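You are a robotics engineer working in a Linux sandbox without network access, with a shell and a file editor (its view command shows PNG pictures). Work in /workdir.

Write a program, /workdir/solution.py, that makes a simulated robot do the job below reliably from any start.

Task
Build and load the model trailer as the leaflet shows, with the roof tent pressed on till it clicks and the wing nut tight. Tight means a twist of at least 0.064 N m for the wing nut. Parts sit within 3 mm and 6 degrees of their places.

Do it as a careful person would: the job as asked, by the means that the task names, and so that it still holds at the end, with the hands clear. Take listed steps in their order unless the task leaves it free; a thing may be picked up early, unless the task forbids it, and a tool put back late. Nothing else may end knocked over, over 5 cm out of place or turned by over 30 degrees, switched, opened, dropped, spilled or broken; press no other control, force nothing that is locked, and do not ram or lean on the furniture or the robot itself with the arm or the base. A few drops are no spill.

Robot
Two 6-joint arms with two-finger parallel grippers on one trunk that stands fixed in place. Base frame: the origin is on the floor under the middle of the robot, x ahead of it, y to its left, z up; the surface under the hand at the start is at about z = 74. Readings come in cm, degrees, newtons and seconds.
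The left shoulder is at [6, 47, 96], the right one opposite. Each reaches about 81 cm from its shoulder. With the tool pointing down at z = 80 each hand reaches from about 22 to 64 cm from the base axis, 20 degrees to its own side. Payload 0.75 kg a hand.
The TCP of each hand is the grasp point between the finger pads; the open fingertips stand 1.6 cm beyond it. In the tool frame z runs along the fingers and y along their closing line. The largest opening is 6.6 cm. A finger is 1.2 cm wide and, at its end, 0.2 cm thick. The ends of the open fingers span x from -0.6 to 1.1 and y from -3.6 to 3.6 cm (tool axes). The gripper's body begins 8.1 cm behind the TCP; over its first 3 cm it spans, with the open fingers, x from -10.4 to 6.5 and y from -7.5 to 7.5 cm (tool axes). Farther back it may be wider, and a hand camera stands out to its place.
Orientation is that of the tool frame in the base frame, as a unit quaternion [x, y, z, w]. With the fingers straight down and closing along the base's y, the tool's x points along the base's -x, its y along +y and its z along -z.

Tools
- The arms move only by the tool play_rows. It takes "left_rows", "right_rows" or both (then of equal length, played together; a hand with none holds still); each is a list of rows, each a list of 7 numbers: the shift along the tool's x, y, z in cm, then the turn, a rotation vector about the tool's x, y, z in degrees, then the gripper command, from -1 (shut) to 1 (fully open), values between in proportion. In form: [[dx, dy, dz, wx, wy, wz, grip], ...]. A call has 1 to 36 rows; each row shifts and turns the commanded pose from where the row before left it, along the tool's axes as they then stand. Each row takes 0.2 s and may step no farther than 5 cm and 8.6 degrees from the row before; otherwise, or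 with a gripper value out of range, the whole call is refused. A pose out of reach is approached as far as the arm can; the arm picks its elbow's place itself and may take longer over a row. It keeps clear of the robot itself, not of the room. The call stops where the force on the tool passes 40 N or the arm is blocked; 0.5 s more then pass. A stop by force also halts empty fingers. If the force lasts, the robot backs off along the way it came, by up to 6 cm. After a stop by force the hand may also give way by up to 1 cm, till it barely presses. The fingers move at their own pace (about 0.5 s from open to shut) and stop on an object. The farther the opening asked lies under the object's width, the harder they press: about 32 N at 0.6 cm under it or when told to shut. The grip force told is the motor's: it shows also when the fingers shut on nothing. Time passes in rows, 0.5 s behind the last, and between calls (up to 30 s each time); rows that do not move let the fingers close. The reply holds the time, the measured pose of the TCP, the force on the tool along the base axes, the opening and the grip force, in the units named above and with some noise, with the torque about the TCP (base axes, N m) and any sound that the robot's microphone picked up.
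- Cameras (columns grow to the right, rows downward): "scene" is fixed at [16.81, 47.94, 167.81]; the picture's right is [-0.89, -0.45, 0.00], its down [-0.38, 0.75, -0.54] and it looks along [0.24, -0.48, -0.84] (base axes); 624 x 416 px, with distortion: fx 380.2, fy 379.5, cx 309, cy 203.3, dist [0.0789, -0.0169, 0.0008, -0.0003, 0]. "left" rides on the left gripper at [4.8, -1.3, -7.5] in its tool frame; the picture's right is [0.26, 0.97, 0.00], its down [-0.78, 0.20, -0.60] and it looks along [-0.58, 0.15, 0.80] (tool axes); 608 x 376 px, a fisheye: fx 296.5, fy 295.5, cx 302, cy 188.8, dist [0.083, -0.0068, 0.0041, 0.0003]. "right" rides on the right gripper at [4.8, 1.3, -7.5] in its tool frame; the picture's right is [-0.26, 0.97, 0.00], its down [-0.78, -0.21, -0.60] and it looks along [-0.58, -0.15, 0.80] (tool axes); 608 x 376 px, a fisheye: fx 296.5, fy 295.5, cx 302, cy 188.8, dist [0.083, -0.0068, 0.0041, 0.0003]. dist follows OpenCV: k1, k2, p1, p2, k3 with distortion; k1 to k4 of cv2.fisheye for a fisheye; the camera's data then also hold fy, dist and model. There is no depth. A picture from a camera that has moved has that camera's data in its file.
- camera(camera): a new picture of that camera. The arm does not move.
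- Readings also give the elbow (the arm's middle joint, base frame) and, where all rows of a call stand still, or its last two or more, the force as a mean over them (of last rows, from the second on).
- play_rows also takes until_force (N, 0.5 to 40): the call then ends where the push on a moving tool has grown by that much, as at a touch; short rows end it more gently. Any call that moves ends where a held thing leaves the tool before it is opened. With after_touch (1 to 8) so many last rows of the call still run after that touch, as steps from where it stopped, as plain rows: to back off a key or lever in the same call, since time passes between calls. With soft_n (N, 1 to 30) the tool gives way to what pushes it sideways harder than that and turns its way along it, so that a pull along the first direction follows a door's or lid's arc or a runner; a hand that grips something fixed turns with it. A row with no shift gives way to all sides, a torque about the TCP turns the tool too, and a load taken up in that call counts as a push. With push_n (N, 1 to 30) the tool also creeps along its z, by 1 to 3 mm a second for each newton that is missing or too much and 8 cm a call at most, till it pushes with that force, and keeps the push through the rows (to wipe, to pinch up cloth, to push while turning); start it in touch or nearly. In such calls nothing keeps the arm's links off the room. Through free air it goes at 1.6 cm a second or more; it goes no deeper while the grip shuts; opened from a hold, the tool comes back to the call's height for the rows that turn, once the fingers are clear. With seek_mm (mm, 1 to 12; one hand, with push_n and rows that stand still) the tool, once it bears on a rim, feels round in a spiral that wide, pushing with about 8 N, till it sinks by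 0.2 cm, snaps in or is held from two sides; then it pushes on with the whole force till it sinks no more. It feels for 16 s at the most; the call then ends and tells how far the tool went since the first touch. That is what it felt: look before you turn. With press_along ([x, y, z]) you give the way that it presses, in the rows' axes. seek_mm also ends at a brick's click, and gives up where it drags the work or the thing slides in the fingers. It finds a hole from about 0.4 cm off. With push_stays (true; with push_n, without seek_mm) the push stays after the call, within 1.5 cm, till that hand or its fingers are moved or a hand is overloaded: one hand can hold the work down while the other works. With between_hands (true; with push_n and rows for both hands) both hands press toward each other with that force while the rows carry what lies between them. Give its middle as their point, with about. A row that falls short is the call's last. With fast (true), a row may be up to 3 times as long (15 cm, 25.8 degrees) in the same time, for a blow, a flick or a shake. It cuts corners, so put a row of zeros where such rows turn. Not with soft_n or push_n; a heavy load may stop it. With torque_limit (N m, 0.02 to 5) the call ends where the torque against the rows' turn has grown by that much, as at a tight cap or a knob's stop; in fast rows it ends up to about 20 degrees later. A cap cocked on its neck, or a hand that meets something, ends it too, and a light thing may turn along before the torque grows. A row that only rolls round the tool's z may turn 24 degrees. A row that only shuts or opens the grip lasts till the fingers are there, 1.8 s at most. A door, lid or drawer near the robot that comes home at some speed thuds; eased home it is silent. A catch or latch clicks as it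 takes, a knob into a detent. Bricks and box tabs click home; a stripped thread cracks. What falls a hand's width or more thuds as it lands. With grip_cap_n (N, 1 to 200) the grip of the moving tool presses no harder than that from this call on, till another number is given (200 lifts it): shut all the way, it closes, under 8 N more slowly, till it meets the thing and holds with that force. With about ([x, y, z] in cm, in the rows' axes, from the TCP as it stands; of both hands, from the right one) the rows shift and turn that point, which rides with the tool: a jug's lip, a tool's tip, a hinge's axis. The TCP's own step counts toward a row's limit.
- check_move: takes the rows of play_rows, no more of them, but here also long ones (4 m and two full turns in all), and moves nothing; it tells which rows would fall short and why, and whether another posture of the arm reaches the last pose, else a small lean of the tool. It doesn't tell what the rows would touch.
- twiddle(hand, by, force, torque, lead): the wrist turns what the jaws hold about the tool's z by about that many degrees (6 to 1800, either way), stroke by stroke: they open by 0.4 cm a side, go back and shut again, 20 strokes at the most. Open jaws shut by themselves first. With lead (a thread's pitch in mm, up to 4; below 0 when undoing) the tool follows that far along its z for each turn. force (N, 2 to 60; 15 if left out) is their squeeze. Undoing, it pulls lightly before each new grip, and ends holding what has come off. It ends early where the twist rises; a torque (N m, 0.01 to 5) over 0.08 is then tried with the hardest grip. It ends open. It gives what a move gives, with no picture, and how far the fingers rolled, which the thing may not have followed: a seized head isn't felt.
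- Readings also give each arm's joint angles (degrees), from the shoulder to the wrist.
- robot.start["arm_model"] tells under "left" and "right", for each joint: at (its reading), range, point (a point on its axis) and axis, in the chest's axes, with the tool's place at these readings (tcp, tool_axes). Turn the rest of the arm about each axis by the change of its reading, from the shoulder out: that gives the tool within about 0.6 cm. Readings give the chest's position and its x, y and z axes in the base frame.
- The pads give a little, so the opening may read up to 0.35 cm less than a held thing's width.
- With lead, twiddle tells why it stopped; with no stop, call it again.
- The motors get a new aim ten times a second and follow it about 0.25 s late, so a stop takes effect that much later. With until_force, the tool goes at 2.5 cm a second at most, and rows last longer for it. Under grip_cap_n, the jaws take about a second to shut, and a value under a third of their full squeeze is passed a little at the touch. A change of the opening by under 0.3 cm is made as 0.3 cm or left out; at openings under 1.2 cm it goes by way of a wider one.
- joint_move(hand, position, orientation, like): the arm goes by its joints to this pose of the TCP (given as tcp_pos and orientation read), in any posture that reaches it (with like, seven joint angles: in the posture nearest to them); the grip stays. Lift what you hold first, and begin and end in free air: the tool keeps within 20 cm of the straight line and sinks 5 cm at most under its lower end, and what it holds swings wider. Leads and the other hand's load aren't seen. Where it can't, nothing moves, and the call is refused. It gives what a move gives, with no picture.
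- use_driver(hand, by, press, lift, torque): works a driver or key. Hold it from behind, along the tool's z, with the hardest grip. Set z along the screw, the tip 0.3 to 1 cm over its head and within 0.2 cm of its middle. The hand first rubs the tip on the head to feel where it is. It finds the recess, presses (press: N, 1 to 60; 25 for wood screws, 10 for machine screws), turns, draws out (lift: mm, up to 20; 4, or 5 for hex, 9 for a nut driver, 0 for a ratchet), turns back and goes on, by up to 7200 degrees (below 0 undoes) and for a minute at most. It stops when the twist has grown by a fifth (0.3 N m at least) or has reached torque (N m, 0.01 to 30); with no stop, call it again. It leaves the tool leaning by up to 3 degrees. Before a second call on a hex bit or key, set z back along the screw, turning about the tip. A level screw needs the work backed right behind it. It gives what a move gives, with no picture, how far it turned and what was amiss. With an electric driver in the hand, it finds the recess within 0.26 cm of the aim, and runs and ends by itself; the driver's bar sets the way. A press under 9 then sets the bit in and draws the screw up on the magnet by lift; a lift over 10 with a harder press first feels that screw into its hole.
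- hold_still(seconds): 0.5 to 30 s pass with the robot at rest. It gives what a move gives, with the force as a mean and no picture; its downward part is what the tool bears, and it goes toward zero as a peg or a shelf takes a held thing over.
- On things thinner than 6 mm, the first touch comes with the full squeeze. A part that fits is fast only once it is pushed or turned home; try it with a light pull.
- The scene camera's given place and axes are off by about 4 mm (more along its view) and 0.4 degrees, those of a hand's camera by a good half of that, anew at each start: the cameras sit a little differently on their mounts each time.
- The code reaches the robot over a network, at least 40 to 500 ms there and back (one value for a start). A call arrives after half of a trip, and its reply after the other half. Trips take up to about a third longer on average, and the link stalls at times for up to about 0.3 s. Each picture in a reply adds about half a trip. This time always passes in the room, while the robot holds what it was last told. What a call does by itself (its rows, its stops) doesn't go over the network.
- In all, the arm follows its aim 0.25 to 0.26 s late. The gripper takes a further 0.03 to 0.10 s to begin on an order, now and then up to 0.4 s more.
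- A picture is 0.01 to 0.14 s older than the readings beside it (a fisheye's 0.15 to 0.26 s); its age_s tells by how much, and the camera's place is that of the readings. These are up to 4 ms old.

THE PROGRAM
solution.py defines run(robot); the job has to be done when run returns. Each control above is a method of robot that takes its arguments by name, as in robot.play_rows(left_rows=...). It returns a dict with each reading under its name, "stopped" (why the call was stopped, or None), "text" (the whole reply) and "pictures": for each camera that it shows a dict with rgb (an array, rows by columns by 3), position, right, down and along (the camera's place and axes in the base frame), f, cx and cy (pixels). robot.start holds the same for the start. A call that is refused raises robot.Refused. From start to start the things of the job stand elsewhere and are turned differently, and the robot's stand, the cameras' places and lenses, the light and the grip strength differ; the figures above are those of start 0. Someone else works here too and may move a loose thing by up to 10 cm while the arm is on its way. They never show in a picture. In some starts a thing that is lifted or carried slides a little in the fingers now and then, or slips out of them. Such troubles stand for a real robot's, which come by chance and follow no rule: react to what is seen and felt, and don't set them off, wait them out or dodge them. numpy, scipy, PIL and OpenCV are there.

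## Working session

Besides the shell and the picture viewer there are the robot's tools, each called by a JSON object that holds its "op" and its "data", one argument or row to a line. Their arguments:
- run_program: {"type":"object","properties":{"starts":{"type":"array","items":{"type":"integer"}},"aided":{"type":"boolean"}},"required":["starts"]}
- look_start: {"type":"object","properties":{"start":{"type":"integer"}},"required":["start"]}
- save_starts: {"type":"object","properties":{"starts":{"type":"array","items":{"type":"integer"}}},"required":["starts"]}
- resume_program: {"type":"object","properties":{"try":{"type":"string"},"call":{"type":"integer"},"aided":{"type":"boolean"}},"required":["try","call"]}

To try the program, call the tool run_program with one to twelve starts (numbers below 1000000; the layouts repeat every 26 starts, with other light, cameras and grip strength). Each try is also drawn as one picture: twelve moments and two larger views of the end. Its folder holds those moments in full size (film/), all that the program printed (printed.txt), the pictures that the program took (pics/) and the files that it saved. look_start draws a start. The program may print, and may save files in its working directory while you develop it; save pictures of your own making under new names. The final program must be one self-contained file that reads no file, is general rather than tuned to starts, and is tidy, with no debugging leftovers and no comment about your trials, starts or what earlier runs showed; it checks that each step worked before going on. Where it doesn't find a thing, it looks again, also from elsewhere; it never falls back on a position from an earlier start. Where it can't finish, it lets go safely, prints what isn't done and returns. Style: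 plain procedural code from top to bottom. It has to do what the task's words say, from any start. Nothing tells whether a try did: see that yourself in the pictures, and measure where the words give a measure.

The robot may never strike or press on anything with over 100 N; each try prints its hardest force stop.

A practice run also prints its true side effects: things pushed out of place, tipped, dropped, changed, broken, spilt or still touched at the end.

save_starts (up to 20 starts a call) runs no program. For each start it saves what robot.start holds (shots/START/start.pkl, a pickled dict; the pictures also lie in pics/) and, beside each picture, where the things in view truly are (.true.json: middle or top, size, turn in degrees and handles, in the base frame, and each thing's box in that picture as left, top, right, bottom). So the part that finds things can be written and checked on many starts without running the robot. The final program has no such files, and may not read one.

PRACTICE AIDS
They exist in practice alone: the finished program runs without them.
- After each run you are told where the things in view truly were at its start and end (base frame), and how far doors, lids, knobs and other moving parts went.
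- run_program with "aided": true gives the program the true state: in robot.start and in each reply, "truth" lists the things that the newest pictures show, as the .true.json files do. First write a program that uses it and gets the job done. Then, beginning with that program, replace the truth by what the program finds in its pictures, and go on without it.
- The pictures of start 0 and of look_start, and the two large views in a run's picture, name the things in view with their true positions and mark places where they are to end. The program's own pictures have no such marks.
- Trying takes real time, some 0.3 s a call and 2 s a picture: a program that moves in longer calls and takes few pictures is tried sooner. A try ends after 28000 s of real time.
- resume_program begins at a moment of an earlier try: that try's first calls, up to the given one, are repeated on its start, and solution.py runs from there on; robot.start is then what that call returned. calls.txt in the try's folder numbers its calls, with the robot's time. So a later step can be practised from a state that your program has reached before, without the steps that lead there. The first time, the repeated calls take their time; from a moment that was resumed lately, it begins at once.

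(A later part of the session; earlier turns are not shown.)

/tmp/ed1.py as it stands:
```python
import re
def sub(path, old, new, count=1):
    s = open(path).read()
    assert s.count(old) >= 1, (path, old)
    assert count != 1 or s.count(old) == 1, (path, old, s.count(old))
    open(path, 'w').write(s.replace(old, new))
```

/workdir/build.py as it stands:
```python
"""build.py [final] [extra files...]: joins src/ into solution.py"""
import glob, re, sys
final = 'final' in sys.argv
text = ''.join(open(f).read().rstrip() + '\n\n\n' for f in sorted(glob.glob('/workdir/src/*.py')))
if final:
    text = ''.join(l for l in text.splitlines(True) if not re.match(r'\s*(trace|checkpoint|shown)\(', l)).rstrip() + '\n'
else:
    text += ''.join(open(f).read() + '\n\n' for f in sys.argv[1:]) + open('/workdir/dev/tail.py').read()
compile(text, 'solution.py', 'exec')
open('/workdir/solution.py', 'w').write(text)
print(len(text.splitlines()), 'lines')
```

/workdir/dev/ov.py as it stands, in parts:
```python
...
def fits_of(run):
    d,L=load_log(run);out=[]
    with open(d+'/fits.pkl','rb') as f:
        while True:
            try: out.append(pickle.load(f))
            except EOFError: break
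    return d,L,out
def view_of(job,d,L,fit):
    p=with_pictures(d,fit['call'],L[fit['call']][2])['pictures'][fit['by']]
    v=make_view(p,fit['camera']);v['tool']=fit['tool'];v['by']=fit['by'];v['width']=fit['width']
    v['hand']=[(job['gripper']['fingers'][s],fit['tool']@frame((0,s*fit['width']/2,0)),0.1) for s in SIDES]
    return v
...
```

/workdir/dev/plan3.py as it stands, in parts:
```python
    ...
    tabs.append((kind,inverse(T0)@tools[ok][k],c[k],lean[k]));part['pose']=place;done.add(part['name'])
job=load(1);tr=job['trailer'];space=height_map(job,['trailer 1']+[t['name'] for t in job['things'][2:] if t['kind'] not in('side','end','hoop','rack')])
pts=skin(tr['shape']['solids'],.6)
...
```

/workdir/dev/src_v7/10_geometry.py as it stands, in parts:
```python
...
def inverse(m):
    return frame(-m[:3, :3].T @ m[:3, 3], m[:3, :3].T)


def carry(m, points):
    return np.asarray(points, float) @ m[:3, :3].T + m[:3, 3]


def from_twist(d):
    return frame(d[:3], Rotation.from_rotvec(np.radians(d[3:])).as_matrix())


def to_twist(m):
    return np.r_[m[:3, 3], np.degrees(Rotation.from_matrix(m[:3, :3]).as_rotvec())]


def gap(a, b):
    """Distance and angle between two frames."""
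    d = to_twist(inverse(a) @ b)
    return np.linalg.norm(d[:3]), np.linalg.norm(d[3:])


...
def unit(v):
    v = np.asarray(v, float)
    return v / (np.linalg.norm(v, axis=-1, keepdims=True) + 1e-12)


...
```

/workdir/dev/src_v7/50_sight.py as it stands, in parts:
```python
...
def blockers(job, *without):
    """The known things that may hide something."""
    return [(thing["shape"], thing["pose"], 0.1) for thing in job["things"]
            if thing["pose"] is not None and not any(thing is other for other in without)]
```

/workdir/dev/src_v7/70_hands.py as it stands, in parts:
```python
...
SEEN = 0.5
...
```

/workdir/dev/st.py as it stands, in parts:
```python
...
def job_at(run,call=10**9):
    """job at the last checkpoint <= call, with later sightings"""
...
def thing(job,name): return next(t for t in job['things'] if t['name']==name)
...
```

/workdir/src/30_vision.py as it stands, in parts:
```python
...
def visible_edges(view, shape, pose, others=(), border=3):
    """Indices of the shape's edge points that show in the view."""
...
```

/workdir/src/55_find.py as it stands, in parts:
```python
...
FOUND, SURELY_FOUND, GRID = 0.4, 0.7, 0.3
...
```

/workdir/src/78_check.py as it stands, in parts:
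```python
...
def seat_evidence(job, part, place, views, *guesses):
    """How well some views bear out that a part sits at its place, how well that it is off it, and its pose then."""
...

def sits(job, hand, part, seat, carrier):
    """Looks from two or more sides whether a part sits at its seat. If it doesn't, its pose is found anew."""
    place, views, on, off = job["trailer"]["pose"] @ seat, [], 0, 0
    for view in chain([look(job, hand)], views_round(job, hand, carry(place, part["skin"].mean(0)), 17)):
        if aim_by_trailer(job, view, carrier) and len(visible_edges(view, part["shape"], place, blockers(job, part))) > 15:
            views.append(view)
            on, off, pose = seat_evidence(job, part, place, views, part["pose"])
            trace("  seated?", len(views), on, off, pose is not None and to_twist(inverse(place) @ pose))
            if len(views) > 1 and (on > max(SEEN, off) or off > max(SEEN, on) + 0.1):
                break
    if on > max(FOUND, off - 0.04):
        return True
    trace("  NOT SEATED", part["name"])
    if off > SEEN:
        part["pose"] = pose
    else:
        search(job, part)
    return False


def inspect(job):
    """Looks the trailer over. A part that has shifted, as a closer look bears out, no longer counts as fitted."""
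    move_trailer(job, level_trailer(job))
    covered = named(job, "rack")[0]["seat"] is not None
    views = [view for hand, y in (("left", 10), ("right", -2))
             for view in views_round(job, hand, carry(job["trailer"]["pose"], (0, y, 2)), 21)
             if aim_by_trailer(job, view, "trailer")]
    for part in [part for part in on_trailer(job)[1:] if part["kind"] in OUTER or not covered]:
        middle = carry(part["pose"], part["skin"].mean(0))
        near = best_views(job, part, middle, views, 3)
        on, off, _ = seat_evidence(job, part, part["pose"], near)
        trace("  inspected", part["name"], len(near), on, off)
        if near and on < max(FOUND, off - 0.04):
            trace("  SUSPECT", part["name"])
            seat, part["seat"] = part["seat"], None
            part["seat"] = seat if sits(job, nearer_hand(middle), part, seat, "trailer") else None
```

```bash
cd /workdir; cat src/55_find.py; cat src/30_vision.py
```

```text
# ---------------------------------------------------------------------------------------------
# Finding things.
# ---------------------------------------------------------------------------------------------
FOUND, SURELY_FOUND, GRID = 0.4, 0.7, 0.3
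ROUND = ("bottle", "wheel")
GREY, GREEN = ((0, 0), (0.05, -0.12)), ((-0.04, -0.25), (-0.02, -0.6))
TINTS = {  # the palest and the fullest look of each part's colour, as log(red / green) and log(blue / green)
    "tank": ((-0.2, 0.17), (-0.65, 0.48)), "can": ((0.35, -0.04), (1.2, -0.2)), "chest": ((0.18, -0.7), (0.32, -1.8)),
    "bottle": ((0.42, -0.65), (0.75, -1.35)), "mudguard": GREEN, "side": GREEN, "end": GREEN,
    "cooler": ((0, 0), (0.08, -0.17)), "wheel": GREY, "rack": GREY, "hoop": ((0, 0), (0.2, -0.35)),
    "tent": ((0.08, -0.25), (0.25, -0.7)), "nut": ((0.12, -0.4), (0.5, -1.2))}
LIGHTNESS = {"cooler": (0.15, 9), "wheel": (-9, -0.8), "rack": (-9, -0.8), "nut": (-1.1, 9)}
ON_SIDE, ON_END, UPSIDE_DOWN = turn(0, 90), turn(1, 90), turn(0, 180)
OTHER_RESTS = {"tank": (ON_SIDE, ON_END), "cooler": (ON_SIDE, ON_END, UPSIDE_DOWN), "chest": (ON_SIDE, ON_END),
               "can": (ON_SIDE, ON_END), "bottle": (ON_SIDE,), "mudguard": (ON_SIDE, UPSIDE_DOWN), "side": (ON_SIDE,),
               "end": (ON_SIDE,), "hoop": (ON_SIDE,), "rack": (), "wheel": (ON_SIDE,), "tent": (ON_SIDE, UPSIDE_DOWN),
               "nut": (ON_SIDE, UPSIDE_DOWN)}


def colours_of(view):
    """For each pixel log(red / green), log(blue / green), and its lightness against the usual one."""
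    if "colours" not in view:
        logs = np.log(cv2.blur(view["lens"]["rgb"], (3, 3)) + np.float32(6))
        usual = np.percentile(logs[::4, ::4, 1], 70)
        view["colours"] = np.dstack([logs[..., ::2] - logs[..., 1:2], logs[..., 1] - usual]).astype(np.float32)
    return view["colours"]


def suits(colours, kind):
    """How well colours suit a kind of part, washed out by glare or not."""
    chroma, (pale, full) = colours[..., :2], np.array(TINTS[kind], np.float32)
    share = np.clip((chroma - pale) @ (full - pale) / ((full - pale) @ (full - pale)), 0, 1)
    tint = np.exp(-((chroma - pale - share[..., None] * (full - pale)) ** 2).sum(-1) / (2 * 0.08**2))
    if kind == "nut":
        tint = np.maximum(tint, np.clip(8 * colours[..., 2] - 1.5, 0, 1))
    dark, light = LIGHTNESS.get(kind, (-9, 9))
    return tint * np.clip(1 - 3.5 * np.maximum(dark - colours[..., 2], colours[..., 2] - light), 0.1, 1)


def surface_pixels(view, thing, pose, others):
    """Pixels that the thing would fill."""
    points = thing["skin"][np.random.default_rng(0).permutation(len(thing["skin"]))[:60]]
    points = carry(pose, 0.9 * points + 0.1 * points.mean(0))
    pixels = to_pixels(view["lens"], carry(inverse(view["camera"]), points))
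    return pixels[in_picture(view, pixels) & ~hidden(points, view["camera"][:3, 3], [*view["hand"], *others])]


def rough_poses(view, thing, guesses, radius, keep, others=()):
    """Slides each guess over the table, up to radius each way, and gives those that best meet the picture."""
    found, tint = [], suits(colours_of(view), thing["kind"]) if thing["kind"] in TINTS else None
    for guess in guesses:
        index = visible_edges(view, thing["shape"], guess, others)
        if len(index) < 12:
            continue
        index = index[np.random.default_rng(0).permutation(len(index))[:200]]
        pixels, normals, weights, motion = project_edges(view, thing["shape"], guess, index)
        motion = motion[:, :, :3] @ guess[:2, :3].T
        width = np.clip(np.ptp(pixels, axis=0).max() / 24, 1.2, 3)
        steps = np.arange(-radius, radius + 1e-6, max(radius / 14, 0.85 * width / np.abs(motion).max((1, 2)).mean()))
        shifts = np.stack(np.meshgrid(steps, steps), -1).reshape(-1, 2)
        scores = nearness(view, pixels, normals, motion, shifts, width) @ weights / (weights.sum() + 3)
        if tint is not None:
            at = (surface_pixels(view, thing, guess, others) + (shifts @ motion.mean(0).T)[:, None]).astype(int)
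            scores *= 0.2 + tint.take(at[..., 1] * tint.shape[1] + at[..., 0], mode="clip").sum(1) / (at.shape[1] + 1)
        found.append((scores.max(), frame((*shifts[scores.argmax()], 0)) @ guess))
    best = []
    for score, pose in sorted(found, key=lambda entry: -entry[0]):
        if len(best) < keep and all(np.dot(gap(pose, other), (1, 0.07)) > 1 for _, other in best):
            best.append((score, pose))
    return best


def on_trailer(job):
    return [thing for thing in job["things"] if thing["seat"] is not None]


def move_trailer(job, pose):
    for thing in on_trailer(job):
        thing["pose"] = pose @ thing["seat"]


def loaded_trailer(job):
    return joined([(thing["shape"], thing["seat"]) for thing in on_trailer(job)])


def find_large(view, shape, middle, reach, others):
    """The best fit of a large level shape within reach of a pose, or None."""
    steps = np.arange(-reach, reach + 1, 5)
    guesses = [frame((x, y, 0)) @ middle @ turn(2, yaw) for x in steps for y in steps for yaw in (-6, -2, 2, 6)]
    fits = [fit_pose(view, shape, pose, wrist_doubt(view, pose, 0.6, 2.5) + spread(1, 1, 0.1, 0.1, 0.1, 3), others)
            for _, pose in rough_poses(view, {"kind": None, "shape": shape}, guesses, 3.5, 3, others)]
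    trace("  large", [(round(fit["match"], 2), round(fit["count"])) for fit in fits])
    fits = [fit for fit in fits if fit["match"] > 0.55 and fit["count"] > 150]
    return max(fits, key=lambda fit: fit["match"], default=None)


def ground_height(job, points):
    """The height of the board or table under each point."""
    board = job["board"]["pose"]
    on_board = (np.abs(carry(inverse(board), points)[..., :2]) < BOARD_HALF).all(-1)
    return board[2, 3] - BOARD_THICK * ~on_board


def rested(job, thing, pose):
    """The pose, raised or lowered until the thing touches the board or table."""
    points = carry(pose, thing["skin"])
    return raised(pose, (ground_height(job, points) - points[:, 2]).max())


def laid_on(heights, thing, pose):
    """The pose, raised or lowered until the thing touches a height map."""
    return raised(pose, -headroom(heights, carry(pose, thing["skin"])) - MARGINS[0])


def tipped(heights, thing, pose):
    """The pose in which a thing comes to lie on a height map when it is let go in this one."""
    middle, random = thing["skin"].mean(0), np.random.default_rng(0)
    arms = np.linalg.norm(np.cross(np.eye(3)[:, None], thing["skin"] - middle), axis=2).max(1)
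    for _ in range(10):
        turns = [np.eye(4)] + [from_twist(np.r_[0, 0, 0, random.normal(size=3) * 6 / arms * (np.abs(pose[2, :3]) < 0.8)])
                               for _ in range(40)]
        pose = min((laid_on(heights, thing, pose @ frame(middle) @ turned @ frame(-middle)) for turned in turns),
                   key=lambda pose: carry(pose, middle)[2])
    return pose


def rest_guesses(job, thing, spot, rest):
    """Ways in which a thing may lie at a spot on one of its sides, also leaning on the board's edge."""
    middle, size = thing["skin"].mean(0), np.ptp(thing["skin"], axis=0).max()
    board = job["board"]["pose"]
    local = carry(inverse(board), (*spot, 0))[:2]
    beyond = np.abs(local) - BOARD_HALF
    outward = yaw_of(board) + (90 * np.sign(local[1]) if beyond[1] > beyond[0] else 180 * (local[0] < 0))
    tilts = (0, min(18, 70 / size)) if -1.5 < beyond.max() < size / 2 + 1.5 else (0,)
    upright = rest[2, 2] > 0.9
    span = 1 if upright and thing["kind"] in ROUND else 180 if abs(rest[2, 2]) > 0.9 and thing["kind"] != "rack" else 360
    return [rested(job, thing, flat(*spot, 0, outward) @ turn(1, tilt) @ turn(2, yaw) @ rest @ frame(-middle))
            for tilt in tilts for yaw in np.arange(0, span, np.clip(90 / size, 6, 20))]


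def table_grid(job):
    """Points over the board and the table round it, about as high as the middles of loose parts."""
    x, y = np.meshgrid(np.arange(-22.5, 34, GRID), np.arange(-54, 54, GRID), indexing="ij")
    return np.stack([x, y, np.full(x.shape, 0.4)], -1)


def grid_edges(view, grid, pixels):
    """How strong an edge shows at each cell's pixel. On the board's rim only edges that cross it count."""
    gx, gy = view["gx"] / view["floor"], view["gy"] / view["floor"]
    tensor = np.dstack([(gx * gx).sum(2), 2 * (gx * gy).sum(2), (gy * gy).sum(2)])
    tensor = cv2.blur(tensor / np.maximum(40, tensor[..., :1] + tensor[..., 2:]), (3, 3))
    xx, xy, yy = cv2.remap(tensor, pixels, None, cv2.INTER_LINEAR).transpose(2, 0, 1)
    edges, beyond = xx + yy, np.abs(grid[..., :2]) - BOARD_HALF
    for axis in (0, 1):
        x, y = unit(np.gradient(pixels, axis=axis)).transpose(2, 0, 1)
        on_rim = (np.abs(beyond[..., 1 - axis]) < 0.8) & (beyond[..., axis] < 0.8)
        edges = np.where(on_rim, xx * x * x + xy * x * y + yy * y * y, edges)
    return np.clip(1.1 * edges - 0.1, 0, 1).astype(np.float32)


def from_above(job, view):
    """A view's colours and edges on the table's grid, and how well it shows each cell."""
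    if "above" not in view:
        grid, back = table_grid(job), inverse(view["camera"])
        free = np.ones(view["gx"].shape[:2], np.uint8)
        for shape, pose, _ in view["hand"]:
            for solid in shape["solids"]:
                local = carry(back @ pose, (solid[:, None] + solid[::2]).reshape(-1, 3) / 2)
                cv2.fillConvexPoly(free, cv2.convexHull(to_pixels(view["lens"], local).astype(np.int32)), 0)
        local = carry(back @ job["board"]["pose"], grid)
        pixels, ranges = to_pixels(view["lens"], local).astype(np.float32), np.linalg.norm(local, axis=2)
        steep = (view["camera"][2, 3] - job["board"]["pose"][2, 3]) / ranges
        free = cv2.remap(cv2.erode(free, np.ones((9, 9), np.uint8)), pixels, None, cv2.INTER_NEAREST)
        view["above"] = (cv2.remap(colours_of(view), pixels, None, cv2.INTER_LINEAR), grid_edges(view, grid, pixels),
                         (free * (local[..., 2] > 1) * steep**3 * 30 / np.maximum(ranges, 20)).astype(np.float32))
    return view["above"]


def spot_scores(job, thing, views):
    """For each cell of the grid, how much the views show of the thing's colour with edges that nothing known explains."""
    grid, back = table_grid(job), inverse(job["board"]["pose"])
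    solids = [carry(back @ pose, solid) for shape, pose, _ in blockers(job, thing) for solid in shape["solids"]]
    total, weight = 0, 0.3
    for view in views:
        colours, edges, share = from_above(job, view)
        eye, free = carry(back, view["camera"][:3, 3]), np.ones(share.shape, np.uint8)
        for solid in solids[1:]:
            cast = eye + (solid - eye) * (eye[2] - grid[0, 0, 2]) / np.maximum(eye[2] - solid[:, 2:], 2)
            cv2.fillConvexPoly(free, cv2.convexHull(((cast - grid[0, 0])[:, 1::-1] / GRID).astype(np.int32)), 0)
        free = cv2.erode(free, np.ones((5, 5), np.uint8)) * (share > 0)
        evidence = suits(colours, thing["kind"]) * np.minimum(1, 4 * cv2.blur(edges * free, (7, 7)))
        total, weight = total + share * free * evidence, weight + share * free
    size = np.ptp(thing["skin"], axis=0).max()
    scores = cv2.GaussianBlur((total / weight).astype(np.float32), (0, 0), min(1.4, 0.25 * size) / GRID)
    length = int(3 * size / GRID)
    return scores - np.maximum(cv2.blur(scores, (length, 1)), cv2.blur(scores, (1, length)))


def likely_spots(job, thing, views):
    """The best spots for a thing. The nut, being much like wood in colour, gets more of them."""
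    scores, grid, spots = spot_scores(job, thing, views), carry(job["board"]["pose"], table_grid(job)), []
    least, count = max(0.015, 0.15 * scores.max()), 12 if thing["kind"] == "nut" else 3
    while len(spots) < count and scores.max() > least:
        spots.append(grid[np.unravel_index(scores.argmax(), scores.shape)])
        scores[np.linalg.norm(grid - spots[-1], axis=2) < 3] = 0
    return spots


def agree(job, thing, pose, doubt, views):
    """Fits a pose to several views in turn. Gives a score of how well they bear it out, and the pose."""
    hits, edges, tints, others = 0, 6, [0.5], blockers(job, thing)
    for view in views:
        slack = wrist_doubt(view, pose, 0.1, 0.25)
        fit = fit_pose(view, thing["shape"], pose, doubt + slack, others)
        if fit["count"] == 0:
            continue
        hits, edges = hits + fit["count"] / (1 + 0.015 * fit["strayed"] ** 2), edges + fit["edges"]
        at = surface_pixels(view, thing, fit["pose"], others).astype(int)
        tints += list(suits(colours_of(view)[at[:, 1], at[:, 0]], thing["kind"]))
        info = np.linalg.inv(np.linalg.inv(fit["info"] / 4 + 1e-4 * np.eye(6)) + slack)
        doubt = np.linalg.inv(np.linalg.inv(doubt) + info)
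        pose = pose @ from_twist(doubt @ info @ to_twist(inverse(pose) @ fit["pose"]))
        if hits < 0.4 * (edges - 6):
            break
    return hits / edges * min(1, 0.6 + np.mean(tints)), pose


def best_views(job, thing, point, views, count):
    """The views that show the space round a point best."""
    cloud = point + 1.5 * unit(np.random.default_rng(0).normal(size=(30, 3))) * (1, 1, 0.2)
    scores = []
    for view in views:
        local = carry(inverse(view["camera"]), cloud)
        shown = in_picture(view, to_pixels(view["lens"], local), 8) & (local[:, 2] > 1)
        shown &= ~hidden(cloud, view["camera"][:3, 3], view["hand"] + blockers(job, thing))
        distance = np.linalg.norm(local[0])
        scores.append(shown.mean() ** 2 * 30 / max(18, distance) * (view["camera"][2, 3] - point[2]) / distance)
    return [views[k] for k in np.argsort(scores)[::-1][:count] if scores[k] > 0.2]


def doubt_about(thing, pose, shift, angle):
    """The doubt about a thing that rests somewhere, given for shifts along the table and turns on it."""
    middle = frame(carry(pose, thing["skin"].mean(0)))
    return spinless(thing, seen_from(pose, middle, spread(shift, shift, 0.6 * shift, 0.7 * angle, 0.7 * angle, angle)))


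def spinless(thing, doubt):
    """The doubt, less any turn of a round thing about its own axis."""
    keep = np.diag([1, 1, 1, 1, 1, 0.01 if thing["kind"] in ROUND else 1])
    return keep @ doubt @ keep


def locate(job, thing, views, spots):
    """Searches the views for a loose thing at some spots. Gives a score and its pose, or None for that."""
    best, others, radius = (FOUND, None), blockers(job, thing), 0.6 + 0.35 * np.ptp(thing["skin"], axis=0).max()
    for rests, count in (([np.eye(4)], len(spots)), (OTHER_RESTS[thing["kind"]], 4)):
        for spot in spots[:count]:
            near = best_views(job, thing, spot, views, 3)
            guesses = [guess for rest in rests for guess in rest_guesses(job, thing, spot[:2], rest)]
            for _, pose in rough_poses(near[0], thing, guesses, radius, 3, others) if near else ():
                pose = rested(job, thing, pose)
                score, pose = agree(job, thing, pose, doubt_about(thing, pose, 0.35, 7), near)
                score -= 0.2 * max(0, abs(rested(job, thing, pose)[2, 3] - pose[2, 3]) - 0.3) + 0.04 * (1 - pose[2, 2])
< truncated lines 264-317 >
...), ("right", "trailer", (0, -2, 0), 21, 90, 20, 90),
    ("right", "board", (6, -38, 0), 28, 90, 30, -90), ("right", "board", (-8, -42, 0), 27, 120, 30, -60),
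    ("right", "trailer", (0, 0, 0), 21, 160, 25, 0),
    ("left", "trailer", (0, 11, 0), 27, -50, 15, -50), ("left", "trailer", (0, 13, 0), 21, -130, 35, -30),
    ("left", "board", (-12, 40, 0), 27, -120, 30, 60), ("left", "board", (-12, 30, 0), 30, -90, 30, 90),
    ("left", "board", (6, 44, 0), 27, -90, 15, 90), ("left", "board", (-12, 22, 0), 30, 0, 15, 180),
    ("left", "trailer", (0, 14, 0), 21, 40, 30, -70), ("left", "board", (0, 22, 0), 30, 90, 30, -90),
    ("left", "board", (18, 38, 0), 27, 130, 30, -50), ("left", "board", (16, 26, 0), 27, 130, 30, -30))
HOLDERS = {"side 1": (-12.5, -10.05, 1.33, 90), "side 2": (-12.5, 10.95, 1.33, 90), "end 1": (-13, -27.55, 1.33, 90),
           "end 2": (-8, -27.55, 1.33, 90), "hoop 1": (-3, -25.54, 1.33, 90), "hoop 2": (1.8, -25.54, 1.33, 90),
           "rack 1": (10.53, -29.05, 1.08, 0)}
SEARCH_ORDER = ("tank", "chest", "can", "bottle", "mudguard", "wheel", "cooler", "tent", "side", "end", "hoop", "rack", "nut")


def sightings_in(job, view, shapes, known, slack):
    """Sightings of the trailer and the board: known ones are fitted near their poses, others searched for."""
    out = []
    for name, shape in shapes.items():
        pose = job[name]["pose"]
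        others = [(shapes[other], job[other]["pose"], 0.1) for other in known if other != name]
        if name in known:
            doubt = wrist_doubt(view, pose, slack, 2.3 * slack) + spread(slack, slack, 0.05, 0.1, 0.1, slack)
            fit = fit_pose(view, shape, pose, doubt, others)
        else:
            fit = find_large(view, shape, pose, 5, others) if known or name == "trailer" else None
        trace("  sighting", name, *((fit["match"], fit["count"], fit["strayed"], to_twist(inverse(pose) @ fit["pose"])) if fit else ()))
        if fit and fit["match"] > 0.5 and fit["count"] > 60:
            out.append(sighting(view, name, fit))
    return out


def survey(job):
    """Looks over the table with both hands and calibrates the arms by it. Gives the views, or None."""
    board, trailer = job["board"], job["trailer"]
    board["pose"] = find_board(job["robot"].start["pictures"]["scene"], TABLE_HEIGHT + BOARD_THICK)
    trailer["pose"] = raised(board["pose"], DECK_HEIGHT)
    stock = [(thing["shape"], flat(*HOLDERS[thing["name"]])) for thing in job["things"] if thing["name"] in HOLDERS]
    shapes = {"trailer": trailer["shape"], "board": joined([(board["shape"], np.eye(4)), *stock])}
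    views, sightings = [], []
    for hand, name, point, distance, *bearing in SURVEY:
        pose = look_pose(job, hand, carry(job[name]["pose"], point), distance, *bearing, lowest=TABLE_HEIGHT + 16)
        if pose is None or not travel(job, hand, pose):
            continue
        views.append(take_view(job, hand))
        count = sum(view["by"] == hand and seen == "trailer" for view, seen, _, _ in sightings)
        known = {seen for _, seen, _, _ in sightings} if count else set()
        sightings += sightings_in(job, views[-1], shapes, known, 0.7 / max(1, count))
        calibrate(job, sightings)
        trace("survey", hand, [name for other, name, _, _ in sightings if other is views[-1]], job["arms"][hand]["offsets"], to_twist(board["pose"]), to_twist(inverse(board["pose"]) @ trailer["pose"]))
    if len({(view["by"], seen) for view, seen, _, _ in sightings}) < 4:
        return None
    sightings = [found for view in views for found in sightings_in(job, aim_view(job, view), shapes, shapes, 0.12)]
    calibrate(job, sightings)
    trace("calibrated", len(sightings), *(arm["offsets"] for arm in job["arms"].values()), to_twist(board["pose"]), to_twist(inverse(board["pose"]) @ trailer["pose"]))
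    return [aim_view(job, view) for view in views]


def find_parts(job, views):
    """Checks that the holders hold their parts, and searches the views for all other parts."""
    held = [thing for thing in job["things"] if thing["name"] in HOLDERS]
    for part in held:
        part["pose"] = job["board"]["pose"] @ flat(*HOLDERS[part["name"]])
    for part in held:
        near = best_views(job, part, carry(part["pose"], part["skin"].mean(0)), views, 3)
        poses = [part["pose"] @ turn(2, yaw) for yaw in (0, 180)[:1 + (part["kind"] == "rack")]]
        fits = [agree(job, part, pose, doubt_about(part, pose, 0.15, 1.2), near) for pose in poses]
        score, pose = max(fits, key=lambda fit: fit[0])
        trace("holder", part["name"], score, to_twist(inverse(poses[0]) @ pose))
        part["pose"] = pose if score > FOUND else None
    for kind in SEARCH_ORDER:
        for part in job["things"]:
            if part["kind"] == kind and part["pose"] is None:
                score, part["pose"] = locate(job, part, views, likely_spots(job, part, views))
                trace("found", part["name"], score, part["pose"] is not None and to_twist(part["pose"]))
# ---------------------------------------------------------------------------------------------
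# Fitting a shape to the edges in a picture.
# ---------------------------------------------------------------------------------------------


def make_view(picture, camera):
    """A picture with its gradients; camera is where it was taken from."""
    tone = np.sqrt((picture["rgb"].astype(np.float32) + 4) / 259)
    tone = cv2.GaussianBlur(tone, (0, 0), 0.6)
    gx, gy = cv2.Scharr(tone, -1, 1, 0) / 32, cv2.Scharr(tone, -1, 0, 1) / 32
    noise = float(np.percentile(np.sqrt((gx * gx + gy * gy).sum(2)), 30))
    return {"lens": picture, "camera": camera, "gx": gx, "gy": gy, "floor": max(0.005, 2.2 * noise), "hand": [],
            "counted": np.ones(gx.shape[:2], np.uint8)}


def in_picture(view, pixels, border=3):
    rows, columns = view["lens"]["rgb"].shape[:2]
    return ((pixels > border) & (pixels < np.array([columns, rows]) - 1 - border)).all(-1)


def hidden(points, eye, blockers):
    """Which points can't be seen from eye. Blockers are (shape, pose, margin)."""
    out, ranges = np.zeros(len(points), bool), np.linalg.norm(points - eye, axis=1)[:, None]
    rays = (points - eye) / ranges
    for shape, pose, margin in blockers:
        middles = carry(pose, shape["middles"]) - eye
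        along, radii = rays @ middles.T, shape["radii"] + abs(margin)
        grazed = ((middles**2).sum(1) - along**2 < radii**2) & (along < ranges + radii) & (along > -radii)
        start = (eye - pose[:3, 3]) @ pose[:3, :3]
        for k in np.flatnonzero(grazed.any(0)):
            near, planes = np.flatnonzero(grazed[:, k] & ~out), shape["planes"][k]
            rate = planes[:, :3] @ ((points[near] - eye) @ pose[:3, :3]).T
            rate[np.abs(rate) < 1e-9] = 1e-9
            t = (margin - planes[:, 3] - planes[:, :3] @ start)[:, None] / rate
            out[near] = np.where(rate < 0, t, 0).max(0, initial=0) < np.where(rate > 0, t, 1).min(0, initial=1)
    return out


def visible_edges(view, shape, pose, others=(), border=3):
    """Indices of the shape's edge points that show in the view."""
    eye = carry(inverse(pose), view["camera"][:3, 3])
    facing = np.einsum("nij,nj->ni", shape["normals"], unit(eye - shape["points"]))
    shown = np.where(shape["sharp"], facing.max(1) > 0.05, facing[:, 0] * facing[:, 1] < 0)
    local = carry(inverse(view["camera"]) @ pose, shape["points"])
    index = np.flatnonzero(shown & (local[:, 2] > 0.5) & in_picture(view, to_pixels(view["lens"], local), border))
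    blockers = [(shape, pose, -0.02), *view["hand"], *others]
    return index[~hidden(carry(pose, shape["points"][index]), view["camera"][:3, 3], blockers)]


def project_edges(view, shape, pose, index):
    """Pixels, edge normals and weights of edge points, and how the pixels move with the pose."""
    seen = inverse(view["camera"]) @ pose
    points = shape["points"][index]
    local = carry(seen, points)
    pixels = to_pixels(view["lens"], local)
    slide = np.stack([to_pixels(view["lens"], local + 1e-3 * seen[:3, k]) - pixels for k in range(3)], -1) / 1e-3
    along = np.einsum("nij,nj->ni", slide, shape["steps"][index])
    weights = np.minimum(1, np.linalg.norm(along, axis=1) / 4)
    motion = np.concatenate([slide, np.radians(np.cross(points[:, None], slide))], 2)
    return pixels, unit(along[:, ::-1] * [-1, 1]), weights, motion


def edge_peaks(view, pixels, normals, reach):
    """Offsets along each normal at which the picture has a like-running edge, and their clearness."""
    offsets = np.arange(-reach, reach + 0.1, 0.5)
    tangents = normals[:, ::-1] * [1, -1]
    gx = gy = 0
    for side in (-1.2, 0, 1.2):
        at = (pixels + side * tangents)[:, None] + offsets[:, None] * normals[:, None]
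        at = at.astype(np.float32)
        gx = gx + cv2.remap(view["gx"], at, None, cv2.INTER_CUBIC) / 3
        gy = gy + cv2.remap(view["gy"], at, None, cv2.INTER_CUBIC) / 3
    nx, ny = normals[:, 0, None, None], normals[:, 1, None, None]
    across, along = np.linalg.norm(gx * nx + gy * ny, axis=2), np.linalg.norm(gx * ny - gy * nx, axis=2)
    before, here, after = across[:, :-2], across[:, 1:-1], across[:, 2:]
    clear = np.clip((here - 0.6 * view["floor"]) / (2 * view["floor"]), 0, 1)
    clear *= (here >= before) & (here > after) & (along[:, 1:-1] < 0.5 * here)
    shift = 0.25 * (before - after) / np.minimum(before - 2 * here + after, -1e-9)
    return offsets[1:-1] + np.clip(shift, -0.25, 0.25), clear


def pull_to_peaks(places, clear, at, width):
    """For each edge point, the nearby peak that it is drawn to and how surely it belongs there."""
    pull = clear * np.exp(-0.5 * ((places - at[:, None]) / width) ** 2)
    total = pull.sum(1)
    return (pull * places).sum(1) / (total + 1e-9), total / (total + 0.15)


def best_guess(score, count, rounds):
    """Searches the unit normal space for the highest score(samples, round)."""
    random = np.random.default_rng(0)
    samples = random.normal(size=(count, 6)) * np.linspace(0, 1.3, count)[:, None] ** 0.5
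    for step in range(rounds):
        order = np.argsort(-score(samples, step))
        elite = samples[order[:count // 25]]
        fresh = elite[np.arange(count - len(elite)) % len(elite)]
        fresh = fresh + random.multivariate_normal(np.zeros(6), 0.2 * np.cov(elite.T) + 1e-5 * np.eye(6), len(fresh))
        samples = np.vstack([elite, fresh])
    return samples[0]


def edge_maps(view):
    """For each of eight edge directions, every pixel's distance from such an edge in eighths of a pixel."""
    if "maps" not in view:
        pick = (view["gx"] ** 2 + view["gy"] ** 2).argmax(2)[..., None]
        gx, gy = (np.take_along_axis(view[key], pick, 2)[..., 0] for key in ("gx", "gy"))
        scale = 100 / view["floor"]
        edges = cv2.Canny((gx * scale).astype(np.int16), (gy * scale).astype(np.int16), 70, 130, L2gradient=True)
        edges, angle = edges * view["counted"] > 0, np.arctan2(gy, gx)
        masks = [~(edges & (np.abs(np.cos(angle - k * np.pi / 8)) > 0.95)) for k in range(8)]
        view["maps"] = np.array([cv2.convertScaleAbs(cv2.distanceTransform(mask.astype(np.uint8), cv2.DIST_L2, 3), alpha=8)
                                 for mask in masks])
    return view["maps"]


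def nearness(view, pixels, normals, motion, moves, width):
    """For each move of a shape, how near each of its edge points then comes to a like-running edge."""
    maps, moves, motion = edge_maps(view), moves.astype(np.float32), motion.astype(np.float32)
    x, y = ((moves @ motion[:, k].T + (pixels[:, k] + 0.5).astype(np.float32)).astype(np.int32) for k in (0, 1))
    channel = np.round(np.arctan2(normals[:, 1], normals[:, 0]) * 8 / np.pi).astype(np.int32) % 8
    distance = maps.take((y + channel * maps.shape[1]) * maps.shape[2] + x, mode="clip") / np.float32(8 * width)
    return 1 / (1 + distance * distance)


def search_pose(view, shape, pose, doubt, others=()):
    """The pose within doubt (a covariance in the shape's frame) that best meets the picture's edges."""
    index = visible_edges(view, shape, pose, others)
    if len(index) < 10:
        return pose
    index = index[np.random.default_rng(0).permutation(len(index))[:260]]
    pixels, normals, weights, motion = project_edges(view, shape, pose, index)
    root = np.linalg.cholesky(doubt + 1e-10 * np.eye(6))
    motion = motion @ root
    widths = np.geomspace(np.clip(np.sqrt((motion**2).sum(2).mean()) / 3, 1.5, 5), 1.0, 7)

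    def score(samples, step):
        near = nearness(view, pixels, normals, motion, samples, widths[step])
        return near @ weights / weights.sum() - 0.004 * (samples**2).sum(1)

    return pose @ from_twist(root @ best_guess(score, 1250, len(widths)))


def refine_pose(view, shape, pose, guess, doubt, others=()):
    """Settles the pose on the nearest edges. Gives it with the share and number of edge points that
    found an edge, and the information (inverse covariance) that the picture holds about it."""
    prior = np.linalg.inv(doubt + 1e-10 * np.eye(6))
    fit = {"pose": pose, "match": 0.0, "count": 0.0, "edges": 0.0, "info": np.zeros((6, 6))}
    for widths in ((2.0, 1.6, 1.3, 1.0), (1.0, 0.8, 0.7, 0.7, 0.7)):
        index = visible_edges(view, shape, pose, others)
        if len(index) < 6:
            break
        pixels, normals, weights, motion = project_edges(view, shape, pose, index)
        weights = weights * np.maximum(1e-3, view["counted"][tuple(pixels.round().astype(int).T[::-1])])
        rows = np.einsum("ni,nij->nj", normals, motion)
        places, clear = edge_peaks(view, pixels, normals, 6)
        strayed, move = to_twist(inverse(guess) @ pose), np.zeros(6)
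        for width in widths:
            target, sure = pull_to_peaks(places, clear, rows @ move, width)
            weighted = rows.T * (weights * sure / (1.6 * width) ** 2)
            move = np.linalg.solve(weighted @ rows + prior, weighted @ target - prior @ strayed)
        pose = pose @ from_twist(move)
        hit = ((np.abs(places - (rows @ move)[:, None]) < 1.0) * np.minimum(1, 3 * clear)).max(1)
        fit = {"pose": pose, "match": hit @ weights / weights.sum(), "count": hit @ weights, "edges": weights.sum(),
               "info": weighted @ rows}
    return fit


def fit_pose(view, shape, guess, doubt, others=()):
    """The best of a fit from the guess itself and one from a search around it."""
    fits = [refine_pose(view, shape, pose, guess, doubt, others)
            for pose in (guess, search_pose(view, shape, guess, doubt, others))]
    prior = np.linalg.inv(doubt + 1e-10 * np.eye(6))
    for fit in fits:
        strayed = to_twist(inverse(guess) @ fit["pose"])
        fit["strayed"] = float(np.sqrt(strayed @ prior @ strayed))
        fit["doubt"] = np.linalg.inv(fit["info"] + prior)
    return max(fits, key=lambda fit: fit["match"] - 0.003 * fit["strayed"] ** 2)
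```

```bash
cd /workdir/dev; cat > r5.py <<'EOF'
# sits() decisions on recorded views: present, absent
from ov import *
import lib
rng=np.random.default_rng(0)
def decide(job,part,place,cands):
    views=[];on=off=0;pose=None
    for v in cands:
        if len(visible_edges(v,part['shape'],place,lib.blockers(job,part)))>15:
            views.append(v);on,off,pose=seat_evidence(job,part,place,views,place@from_twist(rng.normal(size=6)*(.05,.05,.05,.5,.5,.5)))
            if len(views)>1 and (on>max(SEEN,off) or off>max(SEEN,on)+0.1): break
    return len(views),on,off,None if pose is None else to_twist(inverse(place)@pose)
for run in sys.argv[1:]:
    d,L,F=fits_of(run);job=job_at(run,40);base=job['trailer']['pose'];rec=[]
    for f in F:
        if f['label']=='trailer' and f['match']>0.45: rec.append(f)
    final={n:s for n,(p,s) in rec[-1]['things'].items() if s is not None and n!='trailer 1'}
    real=lib.blockers
    def prepared(f,part):
        v=view_of(job,d,L,f);m=base@inverse(f['pose']);v['camera']=m@v['camera'];v['hand']=[(s,m@p,g) for s,p,g in v['hand']]
        for t in job['things']:
            p,s=f['things'][t['name']]
            if t is part and s is not None or p is None: continue
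            v['hand'].append((t['shape'],base@s if s is not None else m@p,0.1))
        return v
    lib.blockers=lambda *a:[]
    for name,seat in final.items():
        part=thing(job,name);place=base@seat;mid=carry(seat,part['skin'].mean(0))
        for label in ('present','absent'):
            if label=='present': fs=[f for f in rec if f['things'][name][1] is not None]
            else: fs=[f for f in rec if f['things'][name][1] is None and (f['things'][name][0] is None or gap(f['things'][name][0],f['pose']@seat)[0]>8) and (part['kind'] not in('wheel','tent','nut') or f['things']['rack 1'][1] is not None) and (part['kind']!='nut' or f['things']['wheel 1'][1] is not None)]
            if part['kind'] not in OUTER+('rack','wheel','tent','nut'): fs=[f for f in fs if f['things']['rack 1'][1] is None and (f['things']['rack 1'][0] is None or f['things']['rack 1'][0][2,3]<79)]
            def good(f):
                loc=carry(inverse(f['camera'])@f['pose'],mid)
                return np.linalg.norm(loc)<24 and loc[2]>0.75*np.linalg.norm(loc)
            fs=[f for f in fs if good(f)]
            for rep in range(2 if label=='present' else 1):
                pick=[]
                for k in rng.permutation(len(fs)):
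                    e=unit((inverse(fs[k]['pose'])@fs[k]['camera'])[:3,3]-mid)
                    if all(e@o<0.9 for o,_ in pick): pick.append((e,fs[k]))
                    if len(pick)==4: break
                if len(pick)<2: continue
                n,on,off,tw=decide(job,part,place,(prepared(f,part) for _,f in pick))
                ok=on>max(FOUND,off-0.04)
                print(run,label,name.replace(' ','_'),n,f'{on:.2f} {off:.2f}','ok' if ok==(label=='present') else 'WRONG',[f['call'] for _,f in pick],tw if off>on-0.1 else '',flush=True)
    lib.blockers=real
EOF
(timeout 560 python3 r5.py 030_start160 030_start158 030_start159 030_start161 030_start163 > /tmp/r5a.txt 2>&1 &) ; timeout 560 python3 r5.py 030_start168 030_start164 030_start165 030_start166 030_start167 > /tmp/r5b.txt 2>&1; sleep 5; cat /tmp/r5a.txt /tmp/r5b.txt | awk '{print $2,$7}' | sort | uniq -c; grep -h WRONG /tmp/r5?.txt; tail -3 /tmp/r5a.txt
```

```text
      2 absent WRONG
    122 absent ok
      2 present WRONG
    279 present ok
030_start160 present can_2 2 0.58 0.77 WRONG [638, 862, 574] [-0.32 -0.04  0.15 -0.16  6.4   0.83]
030_start159 absent end_1 1 0.43 0.00 WRONG [374, 269, 39] 
030_start168 present tank_1 2 0.56 0.73 WRONG [306, 812, 532, 377] [ 0.01 -0.53  0.2  -6.87  0.55  0.25]
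030_start168 absent side_2 4 0.46 0.26 WRONG [310, 525, 155, 272] 
030_start163 present rack_1 2 0.73 0.00 ok [913, 841] 
030_start163 absent rack_1 4 0.25 0.27 ok [459, 241, 674, 187] [-0.29 -0.1  -0.14 -5.91 -6.69 -0.41]
030_start163 present wheel_1 2 0.62 0.00 ok [865, 836] 
```

```bash
cd /workdir/dev; cat /tmp/r5?.txt | awk '$2=="present"' | sort -k5 -n | head -12; echo; cat /tmp/r5?.txt | awk '$2=="present"{print $6-$5,$0}' | sort -n -r | head -12; echo;  cat /tmp/r5?.txt | awk '$2=="absent"' | sort -k5 -n -r | head -8; grep "160 present can_2\|168 present tank" /tmp/r5?.txt; grep -h "seated?" ../runs/030*/trace.txt | head -5
```

```text
030_start168 present tank_1 2 0.56 0.73 WRONG [306, 812, 532, 377] [ 0.01 -0.53  0.2  -6.87  0.55  0.25]
030_start160 present can_2 2 0.58 0.77 WRONG [638, 862, 574] [-0.32 -0.04  0.15 -0.16  6.4   0.83]
030_start163 present wheel_1 2 0.62 0.00 ok [865, 836] 
030_start165 present wheel_1 2 0.62 0.00 ok [1040, 956, 911] 
030_start166 present mudguard_1 2 0.64 0.00 ok [396, 1057, 586, 613] 
030_start168 present tank_1 2 0.64 0.56 ok [710, 315, 548, 482] [ -0.09  -0.05   0.4  -15.27   0.67  -0.  ]
030_start166 present can_2 2 0.65 0.00 ok [569, 811, 594, 547] 
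030_start166 present mudguard_1 2 0.65 0.00 ok [379, 1043, 698, 613] 
030_start166 present tent_1 2 0.65 0.00 ok [1087, 1050, 985] 
030_start159 present can_1 2 0.67 0.00 ok [509, 444, 409, 337] 
030_start159 present wheel_1 2 0.67 0.00 ok [875, 812, 742] 
030_start167 present can_1 2 0.67 0.00 ok [669, 572, 584, 632] 

0.19 030_start160 present can_2 2 0.58 0.77 WRONG [638, 862, 574] [-0.32 -0.04  0.15 -0.16  6.4   0.83]
0.17 030_start168 present tank_1 2 0.56 0.73 WRONG [306, 812, 532, 377] [ 0.01 -0.53  0.2  -6.87  0.55  0.25]
0.02 030_start163 present can_1 2 0.81 0.83 ok [398, 602, 774, 472] [ 0.02 -0.32  0.1  -4.69  0.23  0.42]
0 030_start163 present side_1 2 0.82 0.82 ok [538, 656, 651] [-0.2  -0.06 -0.03 -1.4  -4.02  2.53]
-0.01 030_start158 present rack_1 2 0.77 0.76 ok [1082, 1042, 978, 937] [ 0.01  0.05  0.1   1.3   0.01 -0.25]
-0.02 030_start168 present bottle_1 2 0.72 0.70 ok [776, 646, 622, 843] [ 0.34  0.02  0.06  0.12 -4.75  1.1 ]
-0.03 030_start168 present side_1 3 0.76 0.73 ok [964, 994, 801, 990] [0.08 0.04 0.02 2.08 3.24 2.23]
-0.03 030_start160 present can_2 2 0.69 0.66 ok [655, 831, 883, 875] [-0.29 -0.2   0.14  0.37  7.94  5.06]
-0.03 030_start158 present tent_1 2 0.76 0.73 ok [1103, 1031] [ 0.25 -0.03  0.05  0.38 -0.52 -0.95]
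-0.04 030_start164 present mudguard_2 2 0.78 0.74 ok [488, 146, 787] [-0.13 -0.02  0.19  0.46  1.22  0.42]
-0.04 030_start160 present side_1 2 0.81 0.77 ok [941, 883] [-0.12 -0.03  0.05 -1.7  -3.    2.39]
-0.06 030_start168 present side_1 2 0.73 0.67 ok [800, 944, 995, 801] [  0.07  -0.52  -0.06 -13.14   0.99   0.65]

030_start168 absent side_2 4 0.46 0.26 WRONG [310, 525, 155, 272] 
030_start159 absent end_1 1 0.43 0.00 WRONG [374, 269, 39] 
030_start165 absent side_2 4 0.40 0.30 ok [389, 230, 39, 147] 
030_start163 absent chest_1 3 0.40 0.46 ok [68, 80, 246, 200] [0.01 0.19 0.01 9.67 4.13 3.08]
030_start159 absent side_2 4 0.39 0.27 ok [363, 259, 132, 42] 
030_start158 absent side_2 3 0.38 0.46 ok [212, 53, 307] [ 0.19 -0.54 -0.07  4.32 -1.53 -1.16]
030_start166 absent side_2 4 0.37 0.34 ok [201, 53, 500, 307] [-0.1  -0.55 -0.14  3.76  0.45  0.51]
030_start166 absent bottle_1 3 0.37 0.41 ok [352, 446, 453, 218] [ -0.07   0.35  -0.04 -10.42   5.19  -0.15]
/tmp/r5a.txt:030_start160 present can_2 2 0.58 0.77 WRONG [638, 862, 574] [-0.32 -0.04  0.15 -0.16  6.4   0.83]
/tmp/r5a.txt:030_start160 present can_2 2 0.69 0.66 ok [655, 831, 883, 875] [-0.29 -0.2   0.14  0.37  7.94  5.06]
/tmp/r5b.txt:030_start168 present tank_1 2 0.64 0.56 ok [710, 315, 548, 482] [ -0.09  -0.05   0.4  -15.27   0.67  -0.  ]
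/tmp/r5b.txt:030_start168 present tank_1 2 0.56 0.73 WRONG [306, 812, 532, 377] [ 0.01 -0.53  0.2  -6.87  0.55  0.25]
[157]   seated? 0.85 0.07 [ 0.02 -0.04  0.03 -0.05 -0.01 -0.28]
[185]   seated? 0.81 0.06 [-0.04 -0.01 -0.03  0.41 -0.18 -0.38]
[225]   seated? 0.91 0.08 [-0.05  0.    0.07 -0.1  -0.13 -0.1 ]
[277]   seated? 0.93 0.15 [-0.    0.14  0.07  0.08  0.17  0.23]
[325]   seated? 0.95 0.25 [ 0.09  0.1   0.2   1.54  0.05 -0.17]
```

```bash
cd /workdir; grep -h "nut" /tmp/r5?.txt | head; for f in runs/0{26,30}_*/trace.txt; do awk '/CHECKPOINT 17 /,0' $f | grep "seated?" | head -1; done | awk '{print $3}' | sort | tr '\n' ' '
python3 - <<'EOF'
exec(open('/tmp/ed1.py').read())
p='src/78_check.py'
sub(p,'''def sits(job, hand, part, seat, carrier):''','''def borne_out(part, on, off):
    return on > max(FOUND if part["kind"] == "nut" else SEEN, off - 0.04)


def sits(job, hand, part, seat, carrier):''')
sub(p,'''(on > max(SEEN, off) or off > max(SEEN, on) + 0.1)''','''(on > max(SEEN, off) + 0.05 or off > max(SEEN, on) + 0.1)''')
sub(p,'''    if on > max(FOUND, off - 0.04):
        return True''','''    if borne_out(part, on, off):
        return True''')
sub(p,'''        if near and on < max(FOUND, off - 0.04):''','''        if near and not borne_out(part, on, off):''')
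EOF
sed -n 262,320p src/55_find.py
```

```text
0 0 0 0.56 0.63 0.63 0.64 0.65 0.67 0.68 0.68 0.68 0.69 0.69 0.71 0.71 0.71 0.72 0.72 0.73                 score, pose = agree(job, thing, pose, doubt_about(thing, pose, 0.35, 7), near)
                score -= 0.2 * max(0, abs(rested(job, thing, pose)[2, 3] - pose[2, 3]) - 0.3) + 0.04 * (1 - pose[2, 2])
                trace("   try", thing["name"], pose[2, :3], len(near), score, to_twist(inverse(job["board"]["pose"]) @ pose))
                best = max(best, (score, pose), key=lambda entry: entry[0])
                if score < 0.3:
                    break
            if best[0] > SURELY_FOUND:
                return best
    return best


def lengthwise(thing, pose):
    """A long thing's edges fit anywhere along them: the poses farther along that are worth a try too."""
    size = np.ptp(thing["skin"], axis=0)
    slides = [side * 0.9 * k for k in range(1, 5) for side in SIDES] if size.max() > 9.5 else []
    return [pose @ frame(slide * np.eye(3)[size.argmax()]) for slide in slides]


def unexplained(job, view, thing):
    """The view, with the edges of the known things left out of account."""
    counted = np.ones_like(view["counted"])
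    for known in [known for known in job["things"] if known["pose"] is not None and known is not thing]:
        shape, seen = known["shape"], inverse(view["camera"]) @ known["pose"]
        index = visible_edges(view, shape, known["pose"], blockers(job, thing, known), -20)
        ends = shape["points"][index, None] + shape["steps"][index, None] * [[-0.5], [0.5]]
        cv2.polylines(counted, np.round(to_pixels(view["lens"], carry(seen, ends))).astype(np.int32), False, 0, 3)
    return {**{key: view[key] for key in view if key != "maps"}, "counted": counted}


def comb(job, thing, views, point):
    """Searches all round a point for a thing that has fallen, also on top of others. Gives a score and its pose."""
    floors = [height_map(job, [thing["name"]], (0, job["board"]["pose"][2, 3] + top))[0] for top in (2, np.inf)]
    views, others, found = [unexplained(job, view, thing) for view in views], blockers(job, thing), []
    for x, y, heights in product(range(-10, 11, 4), range(-10, 11, 4), floors):
        spot = point + (x, y, 0)
        spot[2] -= headroom(heights, spot[None])
        if heights is floors[1] and headroom(floors[0], spot[None]) < 1:
            continue
        guesses = [laid_on(heights, thing, guess) for rest in (np.eye(4), *OTHER_RESTS[thing["kind"]])
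                   for guess in rest_guesses(job, thing, spot[:2], rest)]
        for view in best_views(job, thing, spot, views, 1):
            found += [(*entry, heights) for entry in rough_poses(view, thing, guesses, 2.3, 2, others)]
    found = [(0, *entry[1:]) for entry in sorted(found, key=lambda entry: -entry[0])]
    for count, shift, angle in ((16, 0.5, 6), (6, 0.3, 4), (3, 0.2, 3), (2, 0.2, 3)):
        for _, pose, heights in sorted(found, key=lambda entry: -entry[0])[:count]:
            near, pose = best_views(job, thing, carry(pose, thing["skin"].mean(0)), views, 3), tipped(heights, thing, pose)
            score, pose = agree(job, thing, pose, doubt_about(thing, pose, shift, angle), near)
            afloat = min(gap(pose, other)[0] for other in (laid_on(heights, thing, pose), rested(job, thing, pose)))
            trace("   comb", thing["name"], count, len(near), score, afloat, to_twist(pose))
            found.append((score - 0.2 * max(0, afloat - 0.3), pose, heights))
    return max([(FOUND, None), *(entry[:2] for entry in found)], key=lambda entry: entry[0])


SURVEY = (  # hand, what to look at, a point on it, distance, and the tool's yaw, lean and bearing of lean
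    ("right", "trailer", (0, 0, 0), 25, 0, 0, 0), ("right", "trailer", (0, -2, 0), 21, -60, 30, 0),
    ("right", "board", (-12, -30, 0), 27, -90, 30, 90), ("right", "trailer", (0, -2, 0), 21, 90, 20, 90),
    ("right", "board", (6, -38, 0), 28, 90, 30, -90), ("right", "board", (-8, -42, 0), 27, 120, 30, -60),
    ("right", "trailer", (0, 0, 0), 21, 160, 25, 0),
    ("left", "trailer", (0, 11, 0), 27, -50, 15, -50), ("left", "trailer", (0, 13, 0), 21, -130, 35, -30),
```

```bash
cd /workdir; for f in runs/0{26,30}_*/trace.txt; do r=$(awk '/CHECKPOINT 17 /,0' $f | grep "seated?\|sight nut" | tail -4| tr '\n' '|'); echo "$r" | grep -q "seated? 0 " && echo "$f $r"; done; python3 build.py
```

```text
runs/030_start163/trace.txt [913]   seated? 0 0.58 [ 0.    0.    0.58 -0.   -0.   -0.  ]|[915]    sight nut 1 0.26 16.31 [ 0.28 -0.09 -0.02  0.57  0.11  0.99]|[915]    sight nut 1 0.29 16.52 [ 0.3  -0.06  0.02 -0.21  0.26 -0.15]|[915]   seated? 0 0.58 [ 0.    0.    0.58 -0.   -0.   -0.  ]|
2838 lines
```

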